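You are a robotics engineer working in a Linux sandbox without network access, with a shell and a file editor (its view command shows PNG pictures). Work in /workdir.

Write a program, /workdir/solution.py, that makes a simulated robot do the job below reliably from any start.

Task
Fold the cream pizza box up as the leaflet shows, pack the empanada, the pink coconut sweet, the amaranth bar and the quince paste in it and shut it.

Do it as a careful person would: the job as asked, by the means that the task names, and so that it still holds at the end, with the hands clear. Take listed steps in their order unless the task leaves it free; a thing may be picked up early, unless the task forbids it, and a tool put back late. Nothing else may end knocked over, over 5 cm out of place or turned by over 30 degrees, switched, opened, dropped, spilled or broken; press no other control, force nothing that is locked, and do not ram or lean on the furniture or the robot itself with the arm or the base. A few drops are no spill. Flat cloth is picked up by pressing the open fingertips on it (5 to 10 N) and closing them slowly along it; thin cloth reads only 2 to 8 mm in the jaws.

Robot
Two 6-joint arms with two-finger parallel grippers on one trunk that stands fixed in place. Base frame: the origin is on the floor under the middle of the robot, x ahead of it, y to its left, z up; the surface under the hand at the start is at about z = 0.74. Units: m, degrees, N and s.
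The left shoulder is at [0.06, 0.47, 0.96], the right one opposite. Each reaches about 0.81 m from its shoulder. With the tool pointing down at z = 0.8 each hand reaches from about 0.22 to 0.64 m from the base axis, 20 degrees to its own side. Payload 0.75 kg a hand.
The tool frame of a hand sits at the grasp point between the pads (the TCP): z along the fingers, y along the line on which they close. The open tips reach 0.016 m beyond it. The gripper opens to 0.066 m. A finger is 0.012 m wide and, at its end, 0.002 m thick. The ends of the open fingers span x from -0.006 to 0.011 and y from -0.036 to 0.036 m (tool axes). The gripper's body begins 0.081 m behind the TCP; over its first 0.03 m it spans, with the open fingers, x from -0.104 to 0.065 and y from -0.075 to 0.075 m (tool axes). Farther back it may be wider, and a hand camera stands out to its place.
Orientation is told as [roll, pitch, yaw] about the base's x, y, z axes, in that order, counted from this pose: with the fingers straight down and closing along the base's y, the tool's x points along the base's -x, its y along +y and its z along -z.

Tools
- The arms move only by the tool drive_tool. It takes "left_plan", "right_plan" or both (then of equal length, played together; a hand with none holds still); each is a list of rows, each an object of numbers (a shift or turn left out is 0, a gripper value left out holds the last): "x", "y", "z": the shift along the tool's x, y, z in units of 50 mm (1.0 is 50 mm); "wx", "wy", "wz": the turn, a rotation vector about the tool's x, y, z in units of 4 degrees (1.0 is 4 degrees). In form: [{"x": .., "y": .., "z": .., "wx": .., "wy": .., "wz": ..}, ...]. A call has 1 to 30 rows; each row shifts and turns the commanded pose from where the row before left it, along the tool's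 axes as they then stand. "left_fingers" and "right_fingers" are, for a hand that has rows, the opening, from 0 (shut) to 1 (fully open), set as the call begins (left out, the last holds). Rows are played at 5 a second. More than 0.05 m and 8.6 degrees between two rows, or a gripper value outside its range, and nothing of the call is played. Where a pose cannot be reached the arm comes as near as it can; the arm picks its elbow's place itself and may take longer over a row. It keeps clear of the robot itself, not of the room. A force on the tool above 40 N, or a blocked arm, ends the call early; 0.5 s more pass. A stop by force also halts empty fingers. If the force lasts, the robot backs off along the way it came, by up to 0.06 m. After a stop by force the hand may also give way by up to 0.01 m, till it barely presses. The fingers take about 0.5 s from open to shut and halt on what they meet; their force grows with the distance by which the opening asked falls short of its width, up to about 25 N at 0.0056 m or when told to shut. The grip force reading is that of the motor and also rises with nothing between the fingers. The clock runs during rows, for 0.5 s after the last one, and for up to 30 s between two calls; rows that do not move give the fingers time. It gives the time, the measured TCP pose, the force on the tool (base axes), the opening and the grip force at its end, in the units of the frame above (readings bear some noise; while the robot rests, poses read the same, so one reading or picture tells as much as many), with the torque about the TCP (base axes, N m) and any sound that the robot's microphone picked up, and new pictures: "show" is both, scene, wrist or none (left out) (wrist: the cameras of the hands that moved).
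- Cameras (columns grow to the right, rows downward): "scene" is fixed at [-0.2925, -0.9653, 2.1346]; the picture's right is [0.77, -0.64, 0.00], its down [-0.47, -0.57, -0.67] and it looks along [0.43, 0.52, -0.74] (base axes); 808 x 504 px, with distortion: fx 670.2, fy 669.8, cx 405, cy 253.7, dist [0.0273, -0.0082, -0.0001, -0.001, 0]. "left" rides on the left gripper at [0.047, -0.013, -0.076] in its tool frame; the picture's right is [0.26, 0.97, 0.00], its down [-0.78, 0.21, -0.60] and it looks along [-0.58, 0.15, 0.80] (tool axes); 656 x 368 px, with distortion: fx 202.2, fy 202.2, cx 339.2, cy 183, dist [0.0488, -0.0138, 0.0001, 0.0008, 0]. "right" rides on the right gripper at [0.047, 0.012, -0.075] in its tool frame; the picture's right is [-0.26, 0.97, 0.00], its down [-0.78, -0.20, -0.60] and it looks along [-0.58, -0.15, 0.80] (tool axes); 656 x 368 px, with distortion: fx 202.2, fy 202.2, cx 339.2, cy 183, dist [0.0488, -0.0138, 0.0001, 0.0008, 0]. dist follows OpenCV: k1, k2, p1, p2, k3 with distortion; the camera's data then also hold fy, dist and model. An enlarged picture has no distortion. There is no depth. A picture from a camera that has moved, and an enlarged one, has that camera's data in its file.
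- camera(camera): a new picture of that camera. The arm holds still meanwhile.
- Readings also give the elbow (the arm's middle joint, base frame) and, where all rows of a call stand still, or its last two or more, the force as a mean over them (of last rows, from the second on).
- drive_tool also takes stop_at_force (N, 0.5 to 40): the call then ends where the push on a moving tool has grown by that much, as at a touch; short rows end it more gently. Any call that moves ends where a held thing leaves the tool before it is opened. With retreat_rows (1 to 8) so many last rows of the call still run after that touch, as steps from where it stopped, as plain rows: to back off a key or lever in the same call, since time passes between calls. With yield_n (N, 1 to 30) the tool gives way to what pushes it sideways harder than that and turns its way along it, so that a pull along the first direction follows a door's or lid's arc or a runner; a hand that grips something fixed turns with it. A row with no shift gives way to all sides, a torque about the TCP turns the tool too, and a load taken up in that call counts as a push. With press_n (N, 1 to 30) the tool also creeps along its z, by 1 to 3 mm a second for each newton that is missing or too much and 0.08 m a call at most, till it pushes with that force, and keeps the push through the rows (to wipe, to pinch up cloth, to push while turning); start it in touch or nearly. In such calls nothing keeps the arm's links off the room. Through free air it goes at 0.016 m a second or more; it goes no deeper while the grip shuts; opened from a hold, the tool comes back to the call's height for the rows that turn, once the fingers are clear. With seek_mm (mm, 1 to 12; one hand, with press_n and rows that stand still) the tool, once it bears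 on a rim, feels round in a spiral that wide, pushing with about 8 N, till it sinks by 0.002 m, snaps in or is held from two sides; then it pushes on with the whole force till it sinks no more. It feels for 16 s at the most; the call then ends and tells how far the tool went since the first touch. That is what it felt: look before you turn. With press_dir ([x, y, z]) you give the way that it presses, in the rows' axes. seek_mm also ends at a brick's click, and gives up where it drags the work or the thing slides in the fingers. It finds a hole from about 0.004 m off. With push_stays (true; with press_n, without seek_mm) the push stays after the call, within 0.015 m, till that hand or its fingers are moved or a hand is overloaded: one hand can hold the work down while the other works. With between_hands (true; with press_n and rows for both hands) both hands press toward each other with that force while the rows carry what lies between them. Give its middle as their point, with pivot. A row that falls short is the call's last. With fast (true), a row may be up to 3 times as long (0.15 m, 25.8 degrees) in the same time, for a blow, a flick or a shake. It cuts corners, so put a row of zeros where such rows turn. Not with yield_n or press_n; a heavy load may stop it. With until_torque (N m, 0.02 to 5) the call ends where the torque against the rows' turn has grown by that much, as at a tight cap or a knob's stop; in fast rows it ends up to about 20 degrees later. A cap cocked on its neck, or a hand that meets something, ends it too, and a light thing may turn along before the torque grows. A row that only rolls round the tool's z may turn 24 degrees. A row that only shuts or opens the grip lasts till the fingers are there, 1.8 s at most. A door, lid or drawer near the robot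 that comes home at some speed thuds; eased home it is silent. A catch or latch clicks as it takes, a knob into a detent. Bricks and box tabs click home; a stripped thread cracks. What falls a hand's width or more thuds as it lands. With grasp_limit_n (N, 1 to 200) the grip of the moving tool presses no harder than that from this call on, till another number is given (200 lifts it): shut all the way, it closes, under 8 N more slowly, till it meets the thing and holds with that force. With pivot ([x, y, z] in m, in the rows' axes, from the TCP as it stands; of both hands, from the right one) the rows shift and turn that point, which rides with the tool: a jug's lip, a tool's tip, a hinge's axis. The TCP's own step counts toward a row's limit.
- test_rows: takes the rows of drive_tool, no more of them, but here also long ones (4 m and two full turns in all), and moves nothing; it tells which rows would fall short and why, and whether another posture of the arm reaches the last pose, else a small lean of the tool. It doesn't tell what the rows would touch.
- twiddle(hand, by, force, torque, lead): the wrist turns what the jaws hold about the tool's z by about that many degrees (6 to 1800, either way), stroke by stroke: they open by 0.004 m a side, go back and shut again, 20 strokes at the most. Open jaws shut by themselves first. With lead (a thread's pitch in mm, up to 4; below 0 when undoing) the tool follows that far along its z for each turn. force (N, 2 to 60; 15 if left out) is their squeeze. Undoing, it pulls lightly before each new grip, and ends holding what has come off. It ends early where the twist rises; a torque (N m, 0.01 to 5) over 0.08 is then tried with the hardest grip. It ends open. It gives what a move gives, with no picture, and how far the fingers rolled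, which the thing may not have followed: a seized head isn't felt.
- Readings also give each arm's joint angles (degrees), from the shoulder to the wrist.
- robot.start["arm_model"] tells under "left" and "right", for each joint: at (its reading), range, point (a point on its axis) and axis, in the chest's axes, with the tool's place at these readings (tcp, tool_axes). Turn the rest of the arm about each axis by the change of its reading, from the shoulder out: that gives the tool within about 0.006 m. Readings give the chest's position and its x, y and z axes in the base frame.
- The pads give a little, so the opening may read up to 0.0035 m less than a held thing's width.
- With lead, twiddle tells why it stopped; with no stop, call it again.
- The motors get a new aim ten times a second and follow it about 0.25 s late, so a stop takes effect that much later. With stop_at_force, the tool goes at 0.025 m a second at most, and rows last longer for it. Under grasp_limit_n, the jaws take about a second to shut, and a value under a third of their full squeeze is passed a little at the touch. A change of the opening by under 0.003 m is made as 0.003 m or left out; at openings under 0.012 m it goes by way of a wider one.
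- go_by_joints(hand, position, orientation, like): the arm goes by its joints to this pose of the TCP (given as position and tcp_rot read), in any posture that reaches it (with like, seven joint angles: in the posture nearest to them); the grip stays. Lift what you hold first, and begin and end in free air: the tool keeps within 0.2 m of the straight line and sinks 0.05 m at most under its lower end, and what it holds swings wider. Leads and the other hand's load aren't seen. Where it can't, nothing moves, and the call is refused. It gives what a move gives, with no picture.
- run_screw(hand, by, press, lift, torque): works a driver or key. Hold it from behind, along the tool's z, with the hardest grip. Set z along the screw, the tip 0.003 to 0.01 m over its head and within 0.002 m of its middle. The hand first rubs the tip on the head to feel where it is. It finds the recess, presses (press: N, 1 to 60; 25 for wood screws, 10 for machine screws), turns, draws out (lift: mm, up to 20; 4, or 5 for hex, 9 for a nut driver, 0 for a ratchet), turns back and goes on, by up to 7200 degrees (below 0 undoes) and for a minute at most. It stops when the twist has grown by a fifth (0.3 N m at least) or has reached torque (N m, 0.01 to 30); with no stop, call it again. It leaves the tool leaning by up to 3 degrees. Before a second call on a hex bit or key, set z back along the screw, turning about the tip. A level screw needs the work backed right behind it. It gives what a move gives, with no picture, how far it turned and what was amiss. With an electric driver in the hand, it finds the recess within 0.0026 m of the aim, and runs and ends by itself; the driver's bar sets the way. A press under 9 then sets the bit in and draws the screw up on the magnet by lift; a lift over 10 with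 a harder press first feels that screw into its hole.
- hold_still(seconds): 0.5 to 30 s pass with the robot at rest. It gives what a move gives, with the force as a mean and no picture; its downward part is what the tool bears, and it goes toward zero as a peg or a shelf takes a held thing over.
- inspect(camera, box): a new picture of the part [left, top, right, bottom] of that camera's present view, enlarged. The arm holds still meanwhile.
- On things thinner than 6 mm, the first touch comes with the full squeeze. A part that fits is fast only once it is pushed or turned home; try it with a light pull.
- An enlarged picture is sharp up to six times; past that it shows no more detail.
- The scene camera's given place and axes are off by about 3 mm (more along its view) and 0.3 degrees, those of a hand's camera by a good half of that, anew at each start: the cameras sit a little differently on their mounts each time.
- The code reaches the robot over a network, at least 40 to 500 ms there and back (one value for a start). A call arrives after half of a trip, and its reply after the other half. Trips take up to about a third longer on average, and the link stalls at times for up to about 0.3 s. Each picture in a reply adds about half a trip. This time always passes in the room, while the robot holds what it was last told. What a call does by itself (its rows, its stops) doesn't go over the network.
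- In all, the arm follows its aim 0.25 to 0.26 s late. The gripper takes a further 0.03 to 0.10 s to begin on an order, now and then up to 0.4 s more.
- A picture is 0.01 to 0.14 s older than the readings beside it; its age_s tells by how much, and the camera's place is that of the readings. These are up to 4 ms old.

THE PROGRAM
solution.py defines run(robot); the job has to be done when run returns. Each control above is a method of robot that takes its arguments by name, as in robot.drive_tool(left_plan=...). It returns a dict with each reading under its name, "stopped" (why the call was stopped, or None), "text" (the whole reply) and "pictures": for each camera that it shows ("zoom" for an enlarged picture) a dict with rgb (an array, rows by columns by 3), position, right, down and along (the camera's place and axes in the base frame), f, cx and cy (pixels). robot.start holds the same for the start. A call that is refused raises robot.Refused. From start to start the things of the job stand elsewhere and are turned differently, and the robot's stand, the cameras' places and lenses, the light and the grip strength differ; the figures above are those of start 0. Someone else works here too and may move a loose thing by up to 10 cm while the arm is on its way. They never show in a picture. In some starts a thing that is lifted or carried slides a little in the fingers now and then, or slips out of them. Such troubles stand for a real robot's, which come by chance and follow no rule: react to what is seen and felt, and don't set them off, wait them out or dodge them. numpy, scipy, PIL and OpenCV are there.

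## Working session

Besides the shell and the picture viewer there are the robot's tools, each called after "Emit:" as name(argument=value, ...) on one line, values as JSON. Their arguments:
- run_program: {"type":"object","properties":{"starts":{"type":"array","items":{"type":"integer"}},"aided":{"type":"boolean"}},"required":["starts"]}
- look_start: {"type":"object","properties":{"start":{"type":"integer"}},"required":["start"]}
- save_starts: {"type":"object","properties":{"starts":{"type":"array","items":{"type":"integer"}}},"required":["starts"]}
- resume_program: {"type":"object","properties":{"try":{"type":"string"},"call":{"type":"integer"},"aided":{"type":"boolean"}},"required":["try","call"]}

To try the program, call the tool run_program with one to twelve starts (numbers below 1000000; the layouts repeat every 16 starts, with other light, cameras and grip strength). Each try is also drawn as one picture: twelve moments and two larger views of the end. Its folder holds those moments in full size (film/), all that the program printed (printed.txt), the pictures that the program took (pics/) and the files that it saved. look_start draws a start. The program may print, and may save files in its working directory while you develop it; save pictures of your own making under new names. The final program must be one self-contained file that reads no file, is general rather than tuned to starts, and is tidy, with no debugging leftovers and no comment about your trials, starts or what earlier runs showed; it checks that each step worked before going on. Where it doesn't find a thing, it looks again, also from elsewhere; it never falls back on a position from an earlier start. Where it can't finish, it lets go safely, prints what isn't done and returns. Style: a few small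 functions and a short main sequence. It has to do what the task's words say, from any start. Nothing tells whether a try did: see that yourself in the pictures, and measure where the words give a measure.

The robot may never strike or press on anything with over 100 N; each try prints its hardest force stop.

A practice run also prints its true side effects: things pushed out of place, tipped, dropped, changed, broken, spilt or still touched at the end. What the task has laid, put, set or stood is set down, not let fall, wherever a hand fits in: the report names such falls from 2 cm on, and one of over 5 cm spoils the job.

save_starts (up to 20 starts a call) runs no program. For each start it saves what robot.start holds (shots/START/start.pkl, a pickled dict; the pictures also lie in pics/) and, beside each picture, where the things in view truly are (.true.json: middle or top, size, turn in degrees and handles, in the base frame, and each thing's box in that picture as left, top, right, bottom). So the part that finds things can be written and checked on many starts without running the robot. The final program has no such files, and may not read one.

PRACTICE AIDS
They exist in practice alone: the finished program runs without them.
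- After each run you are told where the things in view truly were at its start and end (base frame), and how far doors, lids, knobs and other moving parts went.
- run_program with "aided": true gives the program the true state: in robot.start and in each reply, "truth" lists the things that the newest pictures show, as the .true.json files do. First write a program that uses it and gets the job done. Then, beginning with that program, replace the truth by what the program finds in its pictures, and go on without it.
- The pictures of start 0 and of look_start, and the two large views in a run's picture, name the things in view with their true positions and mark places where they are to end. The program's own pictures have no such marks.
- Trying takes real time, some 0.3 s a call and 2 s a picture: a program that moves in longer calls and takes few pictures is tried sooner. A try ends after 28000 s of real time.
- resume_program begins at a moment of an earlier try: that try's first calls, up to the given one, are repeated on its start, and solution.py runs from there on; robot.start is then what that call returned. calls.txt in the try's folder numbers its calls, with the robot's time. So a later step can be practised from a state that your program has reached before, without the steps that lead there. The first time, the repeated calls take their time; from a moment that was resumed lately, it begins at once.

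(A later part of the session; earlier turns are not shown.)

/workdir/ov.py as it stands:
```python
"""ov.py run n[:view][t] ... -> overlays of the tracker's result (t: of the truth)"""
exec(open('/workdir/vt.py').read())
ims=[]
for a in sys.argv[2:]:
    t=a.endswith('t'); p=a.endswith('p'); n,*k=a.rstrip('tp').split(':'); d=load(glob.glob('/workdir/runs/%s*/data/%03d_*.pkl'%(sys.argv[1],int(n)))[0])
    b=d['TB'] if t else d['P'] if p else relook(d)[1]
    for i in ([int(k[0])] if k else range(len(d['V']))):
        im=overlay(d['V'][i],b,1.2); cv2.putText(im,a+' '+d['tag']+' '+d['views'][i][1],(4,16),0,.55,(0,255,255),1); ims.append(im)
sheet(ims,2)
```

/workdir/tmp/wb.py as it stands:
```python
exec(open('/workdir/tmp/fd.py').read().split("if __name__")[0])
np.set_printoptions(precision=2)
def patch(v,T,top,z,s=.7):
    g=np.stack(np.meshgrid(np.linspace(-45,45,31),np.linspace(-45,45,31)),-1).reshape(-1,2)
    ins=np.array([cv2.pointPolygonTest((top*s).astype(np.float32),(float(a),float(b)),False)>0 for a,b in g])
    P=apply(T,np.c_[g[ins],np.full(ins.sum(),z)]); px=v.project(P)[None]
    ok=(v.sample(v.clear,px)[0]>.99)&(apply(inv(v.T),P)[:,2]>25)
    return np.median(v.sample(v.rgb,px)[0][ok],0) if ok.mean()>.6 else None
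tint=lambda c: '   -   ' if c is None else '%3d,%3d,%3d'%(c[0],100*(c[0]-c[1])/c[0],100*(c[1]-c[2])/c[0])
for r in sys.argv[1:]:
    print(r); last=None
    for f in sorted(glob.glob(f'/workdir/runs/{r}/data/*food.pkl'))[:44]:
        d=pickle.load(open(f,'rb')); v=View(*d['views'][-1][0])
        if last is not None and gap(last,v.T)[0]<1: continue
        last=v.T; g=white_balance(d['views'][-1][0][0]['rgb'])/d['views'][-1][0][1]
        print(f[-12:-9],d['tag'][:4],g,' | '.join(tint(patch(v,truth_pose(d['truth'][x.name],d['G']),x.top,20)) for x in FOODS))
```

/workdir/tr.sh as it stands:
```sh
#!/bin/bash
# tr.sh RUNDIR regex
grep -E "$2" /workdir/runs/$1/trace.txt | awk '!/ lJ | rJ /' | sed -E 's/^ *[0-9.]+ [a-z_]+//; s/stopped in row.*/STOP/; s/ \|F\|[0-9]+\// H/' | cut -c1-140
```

```bash
cd /workdir && for s in 16 18 20 23 24 26 29; do echo == $s; grep -E "crimp:W[LR]:84[69]|crimp:LF:84[69]|crimp:S[LR]:84[69]" runs/067_start$s/trace.txt | head -22 | cut -c8-120; done 2>&1 | awk 'NR<100'
```

```text
== 16
crimp:SR:846 l1 +[134,57,0.1] -[69,57,3.0] w65.0 g0 F[10,-5,25] |F|28/7  
crimp:SR:849 l6 +[130,57,0.5] -[68,57,3.2] w61.9 g9 F[15,-8,16] |F|24/6  
crimp:SR:849 l4 +[129,57,14.7] -[69,57,3.3] w60.5 g8 F[15,-9,17] |F|24/6 SR17 box405,127,-0 
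crimp:SR:849 l4 +[121,57,29.3] -[69,58,3.6] w58.6 g9 F[8,-6,19] |F|21/6 SR36 
crimp:SL:846 l1 +[-71,33,2.8] -[-137,33,-0.1] w66.0 g0 F[3,-4,30] |F|30/4  
crimp:SL:849 l6 +[-71,33,2.9] -[-135,33,0.1] w63.5 g8 F[-13,13,28] |F|34/4  
crimp:SL:849 l4 +[-71,33,3.3] -[-128,33,14.7] w57.5 g9 F[-11,11,23] |F|27/4 SL17 
crimp:SL:849 l4 +[-71,33,3.7] -[-121,33,28.3] w55.9 g9 F[-14,10,23] |F|28/3 SL35 
crimp:WR:846 l1 +[123,241,0.2] -[58,241,2.9] w65.8 g0 F[9,-6,24] |F|27/5  
crimp:WR:849 l6 +[119,241,0.4] -[59,241,2.9] w60.0 g9 F[12,-5,16] |F|20/4  
crimp:WR:849 l4 +[115,241,12.1] -[57,241,3.2] w59.2 g8 F[14,-7,17] |F|23/5 WR17 box406,-37,1 
crimp:WR:849 l4 +[111,241,23.3] -[58,241,3.5] w57.1 g8 F[13,-8,17] |F|23/4 WR34 
crimp:LF:846 l1 +[-1,345,0.1] -[-1,280,2.9] w65.8 g0 F[-1,1,24] |F|24/3  
crimp:LF:849 l6 +[-2,337,0.1] -[-2,280,2.7] w57.0 g9 F[-5,5,24] |F|25/3  
crimp:LF:849 l3 +[-2,335,12.1] -[-2,280,3.3] w56.2 g8 F[-9,10,21] |F|25/4 LF17 
crimp:LF:849 l4 +[-2,330,22.9] -[-2,280,3.6] w54.2 g9 F[-10,12,22] |F|27/4 LF33 
crimp:WL:846 l1 +[-58,241,2.9] -[-124,241,0.1] w65.5 g0 F[0,-0,22] |F|22/2  
crimp:WL:849 l6 +[-57,242,3.0] -[-117,242,0.4] w59.5 g9 F[-11,11,22] |F|27/3  
crimp:WL:849 l4 +[-57,242,3.0] -[-115,242,12.6] w58.6 g9 F[-11,9,21] |F|25/3 WL18 
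crimp:WL:849 l4 +[-57,242,3.5] -[-110,242,24.0] w56.3 g9 F[-13,9,22] |F|27/3 WL36 
== 18
crimp:SR:846 l1 +[136,55,0.4] -[71,55,2.9] w65.5 g0 F[-2,2,20] |F|20/8  
crimp:SR:849 l6 +[130,56,0.1] -[71,55,2.8] w58.9 g8 F[19,-11,16] |F|27/7  
crimp:SR:849 l4 +[128,55,14.2] -[71,55,3.3] w57.7 g9 F[17,-10,17] |F|26/7 SR16 box408,138,2 
crimp:SR:849 l4 +[121,55,28.0] -[70,55,3.5] w56.2 g9 F[10,-7,16] |F|20/6 SR35 
crimp:SL:846 l1 +[-69,30,2.8] -[-134,30,-0.2] w65.5 g0 F[3,-4,18] |F|19/5  
crimp:SL:849 l6 +[-70,30,2.7] -[-130,30,-0.1] w60.5 g8 F[-11,9,20] |F|25/4  
crimp:SL:849 l4 +[-70,30,3.0] -[-128,30,14.9] w59.7 g9 F[-12,9,22] |F|27/4 SL18 
crimp:SL:849 l4 +[-70,30,3.3] -[-122,30,28.6] w57.7 g8 F[-14,9,21] |F|27/5 SL36 
== 20
crimp:SR:846 l1 +[134,53,0.1] -[68,54,3.0] w65.9 g0 F[8,-5,21] |F|23/7  
crimp:SR:849 l6 +[131,53,0.1] -[68,54,3.0] w62.8 g8 F[4,-3,12] |F|13/6  
crimp:SR:849 l4 +[129,54,14.8] -[68,54,3.2] w61.6 g9 F[15,-8,17] |F|24/6 SR18 box397,124,2 
crimp:SR:849 l4 +[122,54,29.4] -[68,54,3.4] w59.7 g8 F[9,-8,21] |F|24/5 SR37 
crimp:SL:846 l1 +[-70,29,2.8] -[-136,29,-0.0] w65.5 g0 F[4,-5,24] |F|25/4  
crimp:SL:849 l6 +[-70,29,2.9] -[-129,28,0.1] w59.3 g8 F[-10,8,22] |F|25/3  
crimp:SL:849 l4 +[-70,29,3.1] -[-127,29,14.6] w58.1 g8 F[-10,7,18] |F|21/3 SL17 
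crimp:SL:849 l4 +[-70,29,3.6] -[-121,29,28.3] w56.6 g8 F[-13,8,20] |F|25/4 SL35 
crimp:WR:846 l1 +[121,244,-0.3] -[56,244,2.6] w65.1 g0 F[-9,6,24] |F|27/3  
crimp:WR:849 l6 +[118,245,0.1] -[55,244,2.9] w63.2 g8 F[3,3,13] |F|14/3  
crimp:WR:849 l4 +[116,244,12.5] -[55,244,3.3] w62.0 g8 F[16,-8,16] |F|25/3 WR17 box395,-41,0 
crimp:WR:849 l4 +[110,245,24.2] -[54,244,3.4] w59.7 g8 F[15,-8,18] |F|24/4 WR36 
crimp:LF:846 l1 +[-3,349,0.2] -[-3,283,2.9] w65.9 g0 F[3,-0,17] |F|17/3  
crimp:LF:849 l6 +[-3,338,0.4] -[-3,283,2.8] w54.6 g8 F[-6,5,21] |F|23/2  
crimp:LF:849 l3 +[-3,336,11.8] -[-3,283,3.1] w53.8 g9 F[-7,6,19] |F|21/3 LF16 
crimp:LF:849 l4 +[-3,332,22.2] -[-3,283,3.5] w52.3 g8 F[-11,10,19] |F|25/2 LF32 
crimp:WL:846 l1 +[-59,242,3.0] -[-125,242,0.2] w65.9 g0 F[6,-7,19] |F|21/1  
crimp:WL:849 l6 +[-59,242,2.8] -[-117,242,0.2] w57.7 g9 F[-10,7,20] |F|23/2  
crimp:WL:849 l4 +[-59,242,3.0] -[-115,242,12.0] w56.9 g8 F[-10,7,18] |F|22/0 WL17 
crimp:WL:849 l4 +[-59,241,3.1] -[-110,242,23.2] w55.0 g8 F[-12,7,20] |F|25/2 WL34 
== 23
crimp:SR:846 l1 +[137,57,0.6] -[71,57,3.1] w65.5 g0 F[16,-7,23] |F|29/7  
crimp:SR:849 l6 +[131,57,0.4] -[71,57,2.9] w59.6 g10 F[18,-9,16] |F|25/6  box403,122,1 
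crimp:SR:849 l4 +[129,57,14.6] -[71,57,3.4] w58.7 g9 F[15,-8,16] |F|24/6 SR17 box400,123,1 
crimp:SR:849 l4 +[123,57,28.5] -[71,57,3.6] w57.1 g9 F[8,-6,18] |F|21/5 SR35 
crimp:SL:846 l1 +[-70,32,2.7] -[-136,32,-0.3] w65.9 g0 F[2,-4,20] |F|21/4  
crimp:SL:849 l6 +[-70,32,2.5] -[-128,32,-0.3] w58.5 g9 F[-11,9,20] |F|24/4  box402,119,1 
crimp:SL:849 l4 +[-71,31,3.0] -[-127,31,14.7] w57.6 g9 F[-12,11,22] |F|27/3 SL18 
crimp:SL:849 l4 +[-70,31,3.4] -[-121,31,28.0] w56.0 g8 F[-13,10,23] |F|28/4 SL35 
crimp:WR:846 l1 +[121,241,0.0] -[55,241,2.9] w65.9 g0 F[6,-5,20] |F|22/4  
crimp:WR:849 l6 +[117,241,0.3] -[56,241,3.0] w61.0 g9 F[17,-9,15] |F|24/3  box390,-39,-1 
crimp:WR:849 l3 +[118,241,7.8] -[57,241,3.0] w60.7 g8 F[16,-8,14] |F|23/3 WR11 
crimp:WR:849 l3 +[115,241,15.9] -[57,241,3.2] w59.8 g10 F[16,-8,15] |F|23/3 WR23 
crimp:WR:849 l3 +[112,240,24.1] -[58,241,3.5] w58.0 g8 F[14,-8,17] |F|24/3 WR35 box390,-39,-0 
crimp:LF:846 l1 +[-4,346,-0.0] -[-4,280,2.6] w65.9 g0 F[-2,2,22] |F|22/2  
crimp:LF:849 l6 +[-4,338,0.1] -[-4,280,2.7] w58.3 g10 F[-12,10,21] |F|26/2  
crimp:LF:849 l3 +[-4,336,12.0] -[-4,280,3.1] w57.4 g9 F[-7,8,16] |F|19/2 LF17 
crimp:LF:849 l4 +[-4,331,23.2] -[-4,279,3.4] w55.4 g10 F[-11,11,22] |F|27/2 LF35 
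crimp:WL:846 l1 +[-61,242,2.9] -[-127,242,0.2] w66.1 g0 F[3,-0,18] |F|18/2  
crimp:WL:849 l6 +[-60,242,2.8] -[-116,242,0.3] w56.0 g9 F[-8,9,19] |F|22/2  
crimp:WL:849 l4 +[-61,242,2.8] -[-106,242,10.3] w46.3 g0 F[-1,2,13] |F|14/2  
crimp:WL:849 l4 +[-61,242,3.2] -[-101,242,18.4] w42.7 g0 F[-6,3,14] |F|15/1  
crimp:WL:846 l1 +[-61,242,2.6] -[-127,242,0.1] w66.1 g0 F[3,-3,20] |F|20/2  
== 24
crimp:SR:846 l1 +[137,56,0.6] -[71,56,3.1] w65.7 g0 F[16,-8,23] |F|29/7  
crimp:SR:849 l6 +[131,55,0.5] -[71,55,3.1] w59.4 g8 F[16,-9,15] |F|23/7  box410,128,2 
crimp:SR:849 l4 +[128,56,14.6] -[71,55,3.4] w58.4 g10 F[17,-10,18] |F|26/6 SR17 box406,129,3 
crimp:SR:849 l4 +[122,56,28.3] -[71,55,3.6] w56.7 g9 F[12,-9,19] |F|24/6 SR35 
crimp:SL:846 l1 +[-70,31,3.1] -[-136,31,0.3] w65.4 g0 F[3,-3,21] |F|21/5  
crimp:SL:849 l6 +[-70,31,3.3] -[-129,31,0.7] w58.8 g10 F[-9,8,24] |F|27/4  box407,128,3 
crimp:SL:849 l4 +[-71,31,3.6] -[-127,31,15.3] w57.8 g8 F[-13,11,22] |F|28/4 SL18 
crimp:SL:849 l4 +[-70,32,3.6] -[-121,31,28.6] w56.3 g8 F[-15,11,23] |F|30/4 SL35 
crimp:WR:846 l1 +[124,239,0.0] -[58,239,2.7] w65.5 g0 F[15,-7,23] |F|28/4  
crimp:WR:849 l6 +[118,240,0.4] -[57,240,3.1] w60.5 g8 F[17,-9,15] |F|25/4  
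crimp:WR:849 l4 +[117,239,12.1] -[58,239,3.0] w59.5 g8 F[17,-10,16] |F|25/4 WR17 box406,-36,2 
crimp:WR:849 l4 +[101,240,19.4] -[57,239,3.4] w46.1 g0 F[6,-7,20] |F|22/4 WR8 
crimp:WR:846 l1 +[124,241,0.9] -[58,241,2.9] w65.7 g0 F[15,-9,24] |F|29/2  
crimp:WR:849 l6 +[118,241,1.2] -[58,241,3.1] w59.8 g9 F[18,-9,16] |F|26/2  
crimp:WR:849 l3 +[116,241,11.3] -[58,241,3.1] w58.8 g8 F[17,-9,16] |F|25/3 WR23 
crimp:WR:849 l3 +[112,241,21.2] -[59,241,3.6] w56.6 g9 F[15,-9,18] |F|25/2 WR38 
crimp:WR:849 l3 +[106,241,27.5] -[63,242,3.9] w49.1 g8 F[9,-3,16] |F|18/2 WR50 box404,-36,2 
crimp:WR:849 l3 +[103,241,31.0] -[71,241,4.3] w41.9 g7 F[11,-0,16] |F|20/2 WR58 
crimp:LF:846 l1 +[1,344,0.0] -[2,279,2.9] w65.7 g0 F[7,-3,28] |F|29/2  
crimp:LF:849 l6 +[1,337,0.3] -[1,279,3.0] w58.2 g8 F[-8,9,23] |F|26/2  
crimp:LF:849 l3 +[1,336,12.0] -[1,279,3.2] w57.5 g8 F[-6,8,20] |F|23/1 LF17 
crimp:LF:849 l4 +[1,331,23.0] -[1,279,3.6] w55.5 g10 F[-9,11,22] |F|26/2 LF34 
== 26
crimp:SR:846 l1 +[134,52,1.0] -[69,52,3.5] w65.7 g0 F[14,-9,23] |F|28/8  
```

```bash
cd /workdir && grep -E "crimp:WL" runs/061_start8/trace.txt 2>/dev/null | head -12; cat tmp/cal.py | head -40; for s in 16 18 20 23 24 26 27 29; do grep -E "^cal" runs/067_start$s/log.txt | tail -2; done
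```

```text
"""cal.py RUN [n] : per-sight residuals of calibration dumps"""
exec(open('/workdir/vt.py').read())
import os
for r in sys.argv[1:]:
  for f in sorted(glob.glob(f'/workdir/runs/{r}*/data/*cal.pkl')):
    d=pickle.load(open(f,'rb'))
    class Stub: start=d['start']
    hand=d['views'][0][1]; arm=Arm(Stub,hand); it=iter(d['views']); info=[]
    def travel(*a,**k): arm.cur=next(it); arm.q=arm.cur[2]
    arm.travel=travel; arm.view=lambda: View(*arm.cur[0])
    s0=sight; S=[]
    def sight(*a):
        s=s0(*a); S.append(s); return s
    box=Box(d['before']); ok='ok'
    try: calibrate(arm,box,d['play'],4)
    except Mishap as e: ok='FAIL'
    sight=s0; floor=np.diag([0.25,0.25,0.25,0.07,0.07,0.07])**2; out=[]
    for s in S:
        if s is None: out.append('  - '); continue
        q,c,b,sp=s; e=untwist(inv(arm.true(q)@c@arm.mount@b)@box.T); out.append('%4.1f'%np.sqrt((np.linalg.solve(np.linalg.cholesky(sp+floor),e)**2).mean()))
    print(f.split('/')[3],f[-11:-8],hand,ok,*out)
cal left [-0.2 -0.3 -0.4  2.8  1.8  0.4] [-0.5  0.5 -3.1 -0.1  0.1  0. ] [-7.2 -4.  -0.6]
cal right [-0.2  0.7 -0.7 -0.7  0.5 -1.1] [-0.4 -0.3  0.   0.   0.1  0.1] [-8.1 -4.  -0.4]
cal left [-0.5  0.1 -0.2  5.2  1.1  2.1] [ 0.4  1.8 -0.1 -0.1  0.1  0. ] [-9.  -9.2 -1.2]
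cal right [-2.1  0.  -0.3  2.8  1.5 -0.3] [ 0.2 -2.2  3.6 -0.2  0.   0. ] [-9.1 -9.3 -1.1]
cal left [-0.1 -0.2  0.1 -0.3  0.6  2.9] [ 2.3  1.  -3.8 -0.  -0.  -0. ] [-1.6  3.1  0.2]
cal right [ 0.9  0.1 -0.  -2.3  1.7 -1.8] [-0.   1.3  3.5  0.   0.2  0.1] [-2.  3.  0.]
cal left [-0.2  0.  -0.2  1.  -0.7  0.2] [-1.1 -1.  -1.4 -0.   0.1  0.1] [ 2.3  0.4 -0. ]
cal right [-0.5  0.1 -0.3  1.3  0.8 -2.2] [ 2.3  1.2  0.5 -0.2 -0.  -0. ] [ 2.3  0.5 -0. ]
cal left [-0.2  0.3 -0.2  2.7  0.7 -0.4] [-0.4  0.9  1.5 -0.1  0.   0. ] [-5.6 -4.1 -0.5]
cal right [-0.5  0.1 -0.3  0.2 -2.2  4.2] [ 0.8  0.3  0.9 -0.2  0.1  0. ] [-5.6 -4.1 -0.5]
cal left [-0.7  0.1  0.   2.5 -0.9  4.2] [ 0.2  0.4 -1.3 -0.1 -0.  -0. ] [ 2.5 -0.5  0. ]
cal right [-1.3  0.2 -0.   3.7  0.3 -1.6] [ 1.7 -2.4  0.7  0.   0.   0. ] [ 2.6 -0.5 -0.1]
cal left [-0.  -0.4 -0.1 -2.3 -1.3  1.9] [ 1.  -0.1 -3.1 -0.2  0.1  0. ] [8.9 7.7 0.6]
cal right [ 0.6 -0.1  0.2  0.4 -1.3 -3. ] [ 1.2  0.1  2.  -0.1  0.1  0. ] [8.9 7.5 0.5]
cal left [ 0.5 -0.4  0.4 -3.6 -0.5  0.4] [-1.3 -0.1  1.1 -0.1  0.   0. ] [3.2 8.7 0.6]
cal right [-0.4  0.2 -0.3  3.  -1.7  4.6] [ 0.6 -0.3 -0.1 -0.1 -0.  -0. ] [3.4 8.8 0.4]
```

```bash
cd /workdir && ls runs/067_start23/data | tail -22 | tr '\n' ' '; ls runs/067_start23/pics | tail -5; cat tmp/sv2.py; python3 tmp/sv2.py 067_start23:61 067_start23:62 067_start16:60 && echo ok
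```

```text
052_look.pkl 053_look.pkl 054_look.pkl 055_look.pkl 056_look.pkl 057_look.pkl 058_look.pkl 059_look.pkl 060_look.pkl 061_look.pkl 062_look.pkl 063_look.pkl 064_look.pkl 065_look.pkl 066_look.pkl 067_look.pkl 068_look.pkl 069_look.pkl 070_look.pkl 071_look.pkl 072_look.pkl 073_look.pkl 648_right.png
649_zoom.json
649_zoom.png
650_scene.json
650_scene.png
"""sv2.py RUN:n[:view] ... raw views from several runs"""
exec(open('/workdir/vt.py').read())
ims=[]
for a in sys.argv[1:]:
    r,n,*k=a.split(':'); d=pickle.load(open(glob.glob('/workdir/runs/%s*/data/%03d_*.pkl'%(r,int(n)))[0],'rb'))
    v=d['views'][int(k[0]) if k else 0]; im=v[0][0]['rgb'][...,::-1].copy(); cv2.putText(im,a+' '+d['tag']+' '+v[1]+' %s'%v[0][1].round(2),(4,16),0,.5,(0,255,255),1); ims.append(im)
sheet(ims,2)
ok
```

View /workdir/tmp/a.png

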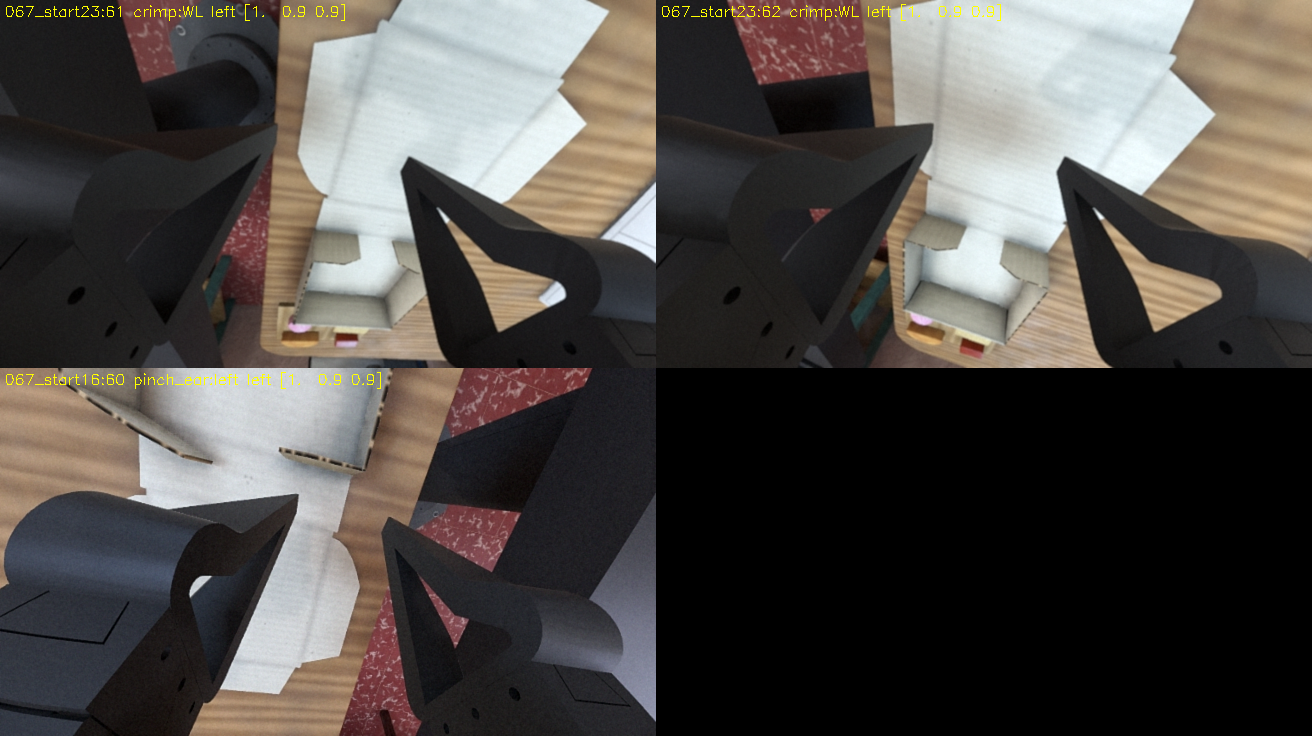

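```bash
cd /workdir && for s in 27 26; do echo == $s; ./tr.sh 067_start$s roll_front | sed -n 7,19p; done; echo == 18;  ./tr.sh 067_start18 roll_front | sed -n 7,18p
```

```text
== 27
:984 r7 +[55,-42,89.6] -[55,-90,44.9] w65.9 g0 F[-11,-11,2] H21 FW88 SL78 FL89 SR78 FR89 
:988 r4 +[55,-53,75.2] -[54,-89,50.8] w43.5 g0 F[-10,-8,8] H20  
:988 r5 +[55,-54,64.8] -[55,-88,50.2] w37.8 g0 F[-11,-10,16] H20 FW90 IW78 
:988 r4 +[55,-55,53.8] -[54,-90,45.3] w35.3 g1 F[-13,-13,21] H21 WT5 IW93 FL91 FR91 
:988 r3 +[55,-56,49.5] -[55,-89,44.8] w32.8 g2 F[-13,-13,24] H21 WT8 IW99 SL80 SR80 
:988 r3 +[55,-57,45.6] -[55,-88,43.1] w31.3 g5 F[-12,-13,24] H22 WT10 IW104 SL81 SR81 
:988 r2 +[55,-59,43.0] -[55,-89,41.6] w29.6 g12 F[-14,-14,24] H21 WT11 IW109 FR90 
:988 r2 +[55,-64,41.7] -[55,-89,40.5] w25.0 g28 F[6,11,19] H21 IW115 SL83 FL90 SR83 
:988 r2 +[55,-68,41.5] -[55,-89,40.5] w21.0 g27 F[5,10,17] H22 WT13 IW120 SL84 SR84 
:990 r7 +[55,-71,41.2] -[55,-88,40.5] w17.2 g23 F[-6,-3,11] H21 WT17 IW123 SL85 SR85 
:699 r16 +[-1,-99,122.8] -[-1,-156,90.3] w65.5 g0 F[-8,-8,2] H17  
:702 r1 +[-1,-99,108.1] -[-1,-156,75.5] w65.5 g0 F[3,2,4] H19  
:980 r11 +[2,-63,65.9] -[1,-120,33.1] w65.5 g0 F[-9,-9,2] H19  
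== 26
:984 r7 +[53,-42,88.2] -[53,-90,43.6] w65.9 g0 F[-8,-8,1] H22 FW89 SL79 FL89 SR83 FR89 
:988 r4 +[54,-55,70.7] -[54,-91,46.3] w44.1 g0 F[-10,-10,4] H22 FW87 
:988 r5 +[53,-56,55.2] -[53,-93,40.7] w39.5 g1 F[-9,-10,5] H22 IW94 FL92 
:988 r4 +[50,-59,35.0] -[49,-95,27.4] w36.5 g1 F[-9,-10,3] H23 FW90 WT8 IW124 SL85 FL90 SR85 
:988 r3 +[48,-58,30.0] -[48,-91,26.5] w33.0 g1 F[-10,-10,8] H22 WT12 
:988 r3 +[48,-59,25.4] -[48,-90,24.2] w30.2 g2 F[-8,-7,9] H22 WT16 IW126 
:988 r2 +[48,-61,23.4] -[48,-89,23.3] w27.3 g7 F[-9,-10,5] H22 WT19 SL86 SR86 
:988 r2 +[47,-67,21.8] -[47,-90,21.6] w22.1 g5 F[16,21,-0] H21 WT30 
:988 r2 +[47,-72,20.2] -[47,-89,20.1] w16.8 g12 F[11,17,-0] H20 WT39 IW125 
:990 r7 +[47,-81,18.1] -[47,-89,18.1] w8.2 g21 F[-3,1,6] H21 WT57 IW122 SL88 SR88 
:992 r4 +[47,-81,17.5] -[48,-89,18.1] w8.4 g22 F[-18,-18,13] H21 WT59 IW120 
== 18
:984 r7 +[55,-41,88.8] -[55,-90,44.2] w65.9 g0 F[-12,-12,3] H20 FW90 IW87 SL80 FL90 SR77 FR94 
:988 r4 +[57,-54,75.2] -[56,-90,50.6] w43.7 g0 F[-11,-11,6] H19 FR89 
:988 r5 +[57,-54,64.7] -[56,-89,50.1] w38.2 g0 F[-10,-12,15] H18  
:988 r4 +[56,-56,51.8] -[56,-90,43.3] w35.5 g1 F[-12,-13,19] H19 WT4 IW97 FL91 SR79 FR90 
:988 r3 +[56,-57,47.9] -[56,-89,43.0] w33.1 g2 F[-12,-13,21] H20 WT7 IW102 SR80 
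:988 r3 +[57,-58,44.1] -[56,-89,41.7] w31.6 g4 F[-14,-15,23] H19 WT10 IW106 SL81 
:988 r2 +[57,-60,41.1] -[56,-90,39.9] w29.6 g10 F[-13,-15,22] H20 WT11 IW111 SR82 
:988 r2 +[56,-63,40.5] -[56,-90,39.3] w26.1 g26 F[15,20,19] H20 IW116 SL83 
:988 r2 +[56,-66,40.4] -[56,-89,39.3] w23.4 g25 F[15,20,16] H21 WT13 IW118 SR84 
:990 r7 +[56,-72,39.9] -[56,-89,39.3] w17.2 g29 F[-7,-6,10] H20 WT21 IW123 SL85 SR85 
```

```bash
cd /workdir && cat tmp/wb2.py; cat fv.py; cat at.sh; cat b.sh
```

```text
exec(open('/workdir/tmp/wb.py').read().split("for r in sys.argv")[0])
def regions(p,C,mount):
    v=View(p,np.ones(3),C,mount); g=np.stack(np.meshgrid(np.arange(290,590,4.),np.arange(-140,400,4.),[TABLE]),-1).reshape(-1,3)
    px=v.project(g)[None]; c=v.sample(v.rgb,px)[0]; ok=(v.sample(v.clear,px)[0]>.99)&(apply(inv(v.T),g)[:,2]>25)&(c.max(1)<245)&(c[:,0]>50)
    return c[ok]
def split(c):
    k=c[:,2]/c[:,0]; t=np.median(k)
    for _ in range(8): t=(np.median(k[k<t])+np.median(k[k>=t]))/2
    return np.median(c[k<t]/c[k<t,:1],0),np.median(c[k>=t]/c[k>=t,:1],0),(k<t).mean(),np.median(c[k>=t,0])
if __name__=='__main__':
  for r in sorted(glob.glob('/workdir/runs/0[56]*')):
    fs=sorted(glob.glob(r+'/data/*cal.pkl'))
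    if len(fs)<2: continue
    d=pickle.load(open(fs[-1],'rb')); c=np.vstack([regions(v[0][0],v[0][2],v[0][3]) for v in d['views']]); w,k,share,br=split(c); g0=d['views'][0][0][1]
    out=[]
    F={x.name:[] for x in FOODS}
    for f in sorted(glob.glob(r+'/data/*food.pkl')):
        e=pickle.load(open(f,'rb'))
        if e['tag']!='hover': continue
        p,_,C,m=e['views'][-1][0]; v=View(p,np.ones(3),C,m)
        for x in FOODS[:3]:
            if x.name in e['truth']:
                T=truth_pose(e['truth'][x.name],e['G'])
                if T[2,3]>747 and T[2,3]<752 and T[1,3]<-180:
                    q=patch(v,T,x.top,20)
                    if q is not None and q.max()<240: F[x.name].append(q/q[0])
    t2=lambda c:'%3d,%3d'%(100*(c[0]-c[1])/c[0],100*(c[1]-c[2])/c[0])
    s=' '.join(' '.join(t2(np.median(F[x.name],0)*g) if F[x.name] else '   -   ' for x in FOODS[:3])+' |' for g in (WOOD/w,np.array([1,.97,.92])/k)) if F['empanada'] else ''
    print(r[14:],'wood',w[1:],'card/wood',(k/w*WOOD)[1:],'%.2f %d'%(share,br),'old/new',(g0*w/WOOD)[1:],s)
"""fv.py [show] RUN... : re-run food perception on dumps; table of errors; overlays in tmp/a.png"""
exec(open('/workdir/vt.py').read()); exec(open('/workdir/src/7_food.py').read())
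def draw(im,view,food,T,s,col):
    h=view.project(apply(T,np.insert(food.top,2,20,axis=1)))
    cv2.polylines(im,[np.round(((h+.5)*s-.5)*16).astype(np.int32)],True,col,1,cv2.LINE_AA,4)
def cases(runs):
    for r in runs:
        for f in sorted(glob.glob(f'/workdir/runs/{r}*/data/*food.pkl')):
            d=pickle.load(open(f,'rb')); food=[x for x in FOODS if x.name==d['food']][0]; t=d['truth'].get(food.name)
            if t is None or d['G'] is None: continue
            R=d['G']@pose([1000*t['centre'][0],1000*t['centre'][1],1000*t['foot_top_z'][0]],turn(Z,t['yaw']))
            yield f.split('/')[3][:3]+':'+f.split('/')[-1][:3],d,View(*d['views'][-1][0]),food,R
if __name__=='__main__':
    ims=[]; show=sys.argv[1]=='show'
    for tag,d,v,food,R in cases(sys.argv[1+show:]):
        a,T0=spot(v,food,np.r_[d['near'],749][:3],d['reach']); T=T0
        e=[np.r_[apply(inv(R),P[:3,3]),(heading(P)-heading(R)+90)%180-90 if food.symmetry>1 else 0].round().astype(int) for P in (T,)]
        print(tag,d['tag'],food.name[:4],'%.2f'%a,*e)
        im=cv2.resize(v.rgb.clip(0,255).astype(np.uint8)[...,::-1],None,fx=2,fy=2).copy(); draw(im,v,food,R,2,(255,0,0)); draw(im,v,food,T,2,(0,255,0))
        c=(2*v.project(R[:3,3]+20*Z)).astype(int); x,y=np.clip(c-180,0,[1312-360,736-360]); im=im[y:y+360,x:x+360].copy(); cv2.putText(im,tag,(3,14),0,.5,(0,255,255)); ims.append(im)
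    if show: sheet(ims[:20],4 if len(ims)<=12 else 5)
#!/bin/bash
cd /workdir; for D in $(ls -td runs/*/); do t=$(grep "^MARK $1 " $D/log.txt 2>/dev/null | tail -1 | cut -d' ' -f3); if [ -n "$t" ]; then echo $(basename $D) $(awk -v t=$t '$4=="hold_still" && ($2-t)^2<0.02 {print $1}' $D/calls.txt); break; fi; done
#!/bin/bash
# ./b.sh [dev [extra.py]] -> solution.py
cd /workdir/src; F="$(ls [1-8]_*.py)"; [ -n "$1" ] && F="$F dev.py $2"; cat $F > ../solution.py; python3 -m py_compile ../solution.py; date +%T
```

```bash
cd /workdir && for s in 16 26 29 20; do echo == $s; sed -n '/MARK open_lid/,/MARK pack/p' runs/067_start$s/log.txt | cut -c1-110 | head -34; done
```

```text
== 16
MARK open_lid 1065.4 [410. -41.] 4 FW90 WT79 IW100 BW43 LID8 LF60 SL89 FL90 BL89 WL92 SR89 FR90 BR89 WR96 05:5
107 hover empa 0.72 [-2 -1  0  8] [  57 -344    9] -96
  width 35.0 z 15.4
112 packed empa 0.84 [1 1 0 3] [-33  33   3] -87
  width 34.8 z 15.4
118 packed amar 0.74 [ 0 -1  0  3] [31 37  3] -87
  width 44.6 z 14.3
123 put pink 0.81 [5 0 1 0] [-29 -32  61] -92
124 packed pink 0.74 [1 2 0 0] [-27 -33   3] -92
  width 31.1 z 14.3
129 put quin 0.67 [ 2  2  2 11] [ 30 -34  60] -87
130 packed quin 0.91 [ 0  1  0 -1] [ 29 -34   3] -87
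132 packed empa 0.82 [1 1 0 3] [-33  33   3] -87
133 packed amar 0.79 [-1 -2  0  3] [31 37  3] -87
134 packed pink 0.60 [0 2 0 0] [-27 -33   3] -92
135 packed quin 0.56 [ 1  1  0 -1] [ 29 -34   3] -87
MARK pack 1248.0 [410. -41.] 4 FW90 WT79 IW100 BW43 LID8 LF60 SL89 FL90 BL89 WL92 SR89 FR90 BR89 WR96 09:16
== 26
MARK open_lid 1345.6 [398. -46.] 2 FW90 WT79 IW100 BW90 LID20 LF60 SL89 FL90 BL89 WL98 SR89 FR90 BR89 WR97 10:
90 missing BW43
102 packed amar 0.25 [ 205 -181   -6  -52] [ 162 -226    9] 148
  width 34.9 z 15.4
107 put LID8 | OFF [ 0 -5  0]
108 put  | OFF [ 0 -4  0]
109 put empa 0.76 [-5  3 -2  0] [-30  30  64] -88
110 packed empa 0.86 [2 1 0 0] [-34  23   3] -88
  width 34.7 z 15.4
113 put  | OFF [ 0 -5  0]
116 packed amar 0.75 [-1  1  0  0] [27 29  3] -88
  width 44.7 z 14.3
122 put pink 0.78 [-3  4  1  0] [-27 -34  61] 156
123 packed pink 0.73 [-1  1  0  0] [-28 -35   3] 156
  width 30.0 z 14.3
126 put  | OFF [ 0 -4  0]
128 put quin 0.67 [ 1  1 -1 12] [ 33 -35  63] -88
129 packed quin 0.87 [0 0 0 0] [ 32 -40   3] -88
130 missing  | OFF [ 0 -3  0]
131 packed empa 0.87 [1 1 0 0] [-34  23   3] -88
132 packed amar 0.77 [-1  1  0  0] [27 28  3] -88
133 packed pink 0.61 [-1  1  0  0] [-28 -35   3] 156
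134 packed quin 0.51 [0 0 0 0] [ 32 -40   3] -88
MARK pack 1577.0 [398. -45.] 2 FW90 WT79 IW100 BW43 LID8 LF60 SL89 FL90 BL89 WL98 SR89 FR90 BR89 WR97 14:12
== 29
MARK open_lid 1224.1 [390. -47.] 1 FW90 WT78 IW102 BW43 LID7 LF61 SL89 FL90 BL88 WL99 SR90 FR90 BR90 WR96 08:4
98 missing  | OFF [-1 -2  0] IW-7
103 missing  | OFF [-1 -2  0] IW-8
108 missing  | OFF [-1 -2  0] IW-8
  width 35.6 z 15.4
115 put  | OFF [-1 -3  0] IW-9
116 put  | OFF [-1 -2  0] IW-9
117 put empa 0.76 [-5  3  3  1] [-33  36  59] 91
118 packed empa 0.84 [-3  2  0  1] [-28  36   3] 91
  width 34.6 z 15.4
121 put  | OFF [ 0 -3  0] IW-9
122 put  | OFF [-1 -3  0] IW-9
124 packed amar 0.74 [-1  1  0 -4] [30 32  3] 92
  width 44.5 z 14.3
127 put  | OFF [-1 -4  0] IW-10
128 put  | OFF [-1 -3  0] IW-10
130 packed pink 0.80 [-1  0  0  0] [-29 -36   3] 119
  width 30.7 z 14.3
133 put  | OFF [-1 -4  0] IW-10
134 put  | OFF [ 0 -6  0] IW-10
135 put quin 0.59 [ 8  4 10  0] [ 29 -42  52] -88
136 packed quin 0.89 [ 1 -1  0 -3] [ 26 -35   3] -89
137 missing  moved [0 6 0] | OFF [-1 -4  0] IW-10
138 packed empa 0.84 [-3  2  0  1] [-28  36   3] 91
139 packed amar 0.72 [1 1 0 0] [30 32  3] 92
140 packed pink 0.73 [-1 -1  0  0] [-29 -36   3] 119
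141 packed quin 0.41 [ 1 -1  0 -3] [ 26 -35   3] -89
MARK pack 1431.5 [390. -47.] 1 FW90 WT78 IW102 BW42 LID7 LF61 SL89 FL90 BL88 WL99 SR90 FR90 BR90 WR96 12:27
== 20
MARK open_lid 1143.3 [395. -44.] 1 FW90 WT78 IW101 BW43 LID7 LF61 SL89 FL90 BL90 WL99 SR89 FR90 BR89 WR98 07:2
89 packed empa 0.26 None [  84 -267    9] -37
90 packed amar 0.23 None [ -44 -278    9] -41
95 packed amar 0.21 None [ -44 -278    9] -41
99 packed empa 0.27 None [  84 -267    9] -37
100 packed amar 0.27 [-115  329   -6  -55] [ -44 -278    9] -41
  width 35.1 z 15.4
105 put  | OFF [-2 -7  0]
106 put  moved [2 7 0]
107 put empa 0.82 [-5  3  3  2] [-32  34  59] 90
108 packed empa 0.83 [-2  3  0  2] [-28  38   3] 90
110 hover amar 0.33 [ 7  1  0 -3] [ -46 -277    9] -41
  width 34.7 z 15.4
111 put  | OFF [-2 -5  0]
112 put  | OFF [ 0 -5  0]
113 put amar 0.53 [-4 -2  3  7] [29 28 59] 93
114 packed amar 0.61 [0 1 0 0] [27 35  3] 92
116 hover pink 0.38 None [  60 -278    9] -126
  width 44.9 z 14.3
119 put  moved [0 6 0] | OFF [-1 -7  0]
120 put  moved [1 7 0]
122 packed pink 0.56 [1 1 0 0] [-29 -35   3] -34
  width 30.4 z 14.3
126 put  | OFF [ 0 -8  0]
127 put quin 0.68 [ 0 -1  0 13] [ 33 -39  62] 91
128 packed quin 0.88 [0 0 0 1] [ 32 -43   3] 91
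129 missing  moved [0 8 0] | OFF [-1 -8  0] BL-7 BR-6
130 packed empa 0.83 [-2  3  0  2] [-28  37   3] 90
131 packed amar 0.77 [ 2 -1  0  0] [27 35  3] 92
132 packed pink 0.52 [57 30  0  0] [-29 -35   3] -34
133 packed quin 0.42 None [ 32 -43   3] 91
134 missing  moved [1 8 0] | OFF [ 0 -3  0] BL-6
135 packed pink 0.18 None [-29 -35   3] -34
136 packed quin 0.83 [1 0 0 1] [ 32 -43   3] 91
```

```bash
cd /workdir && python3 ov.py 067_start20 126:0 126:0t 126:1 126:1t && echo ok
```

```text
ok
```

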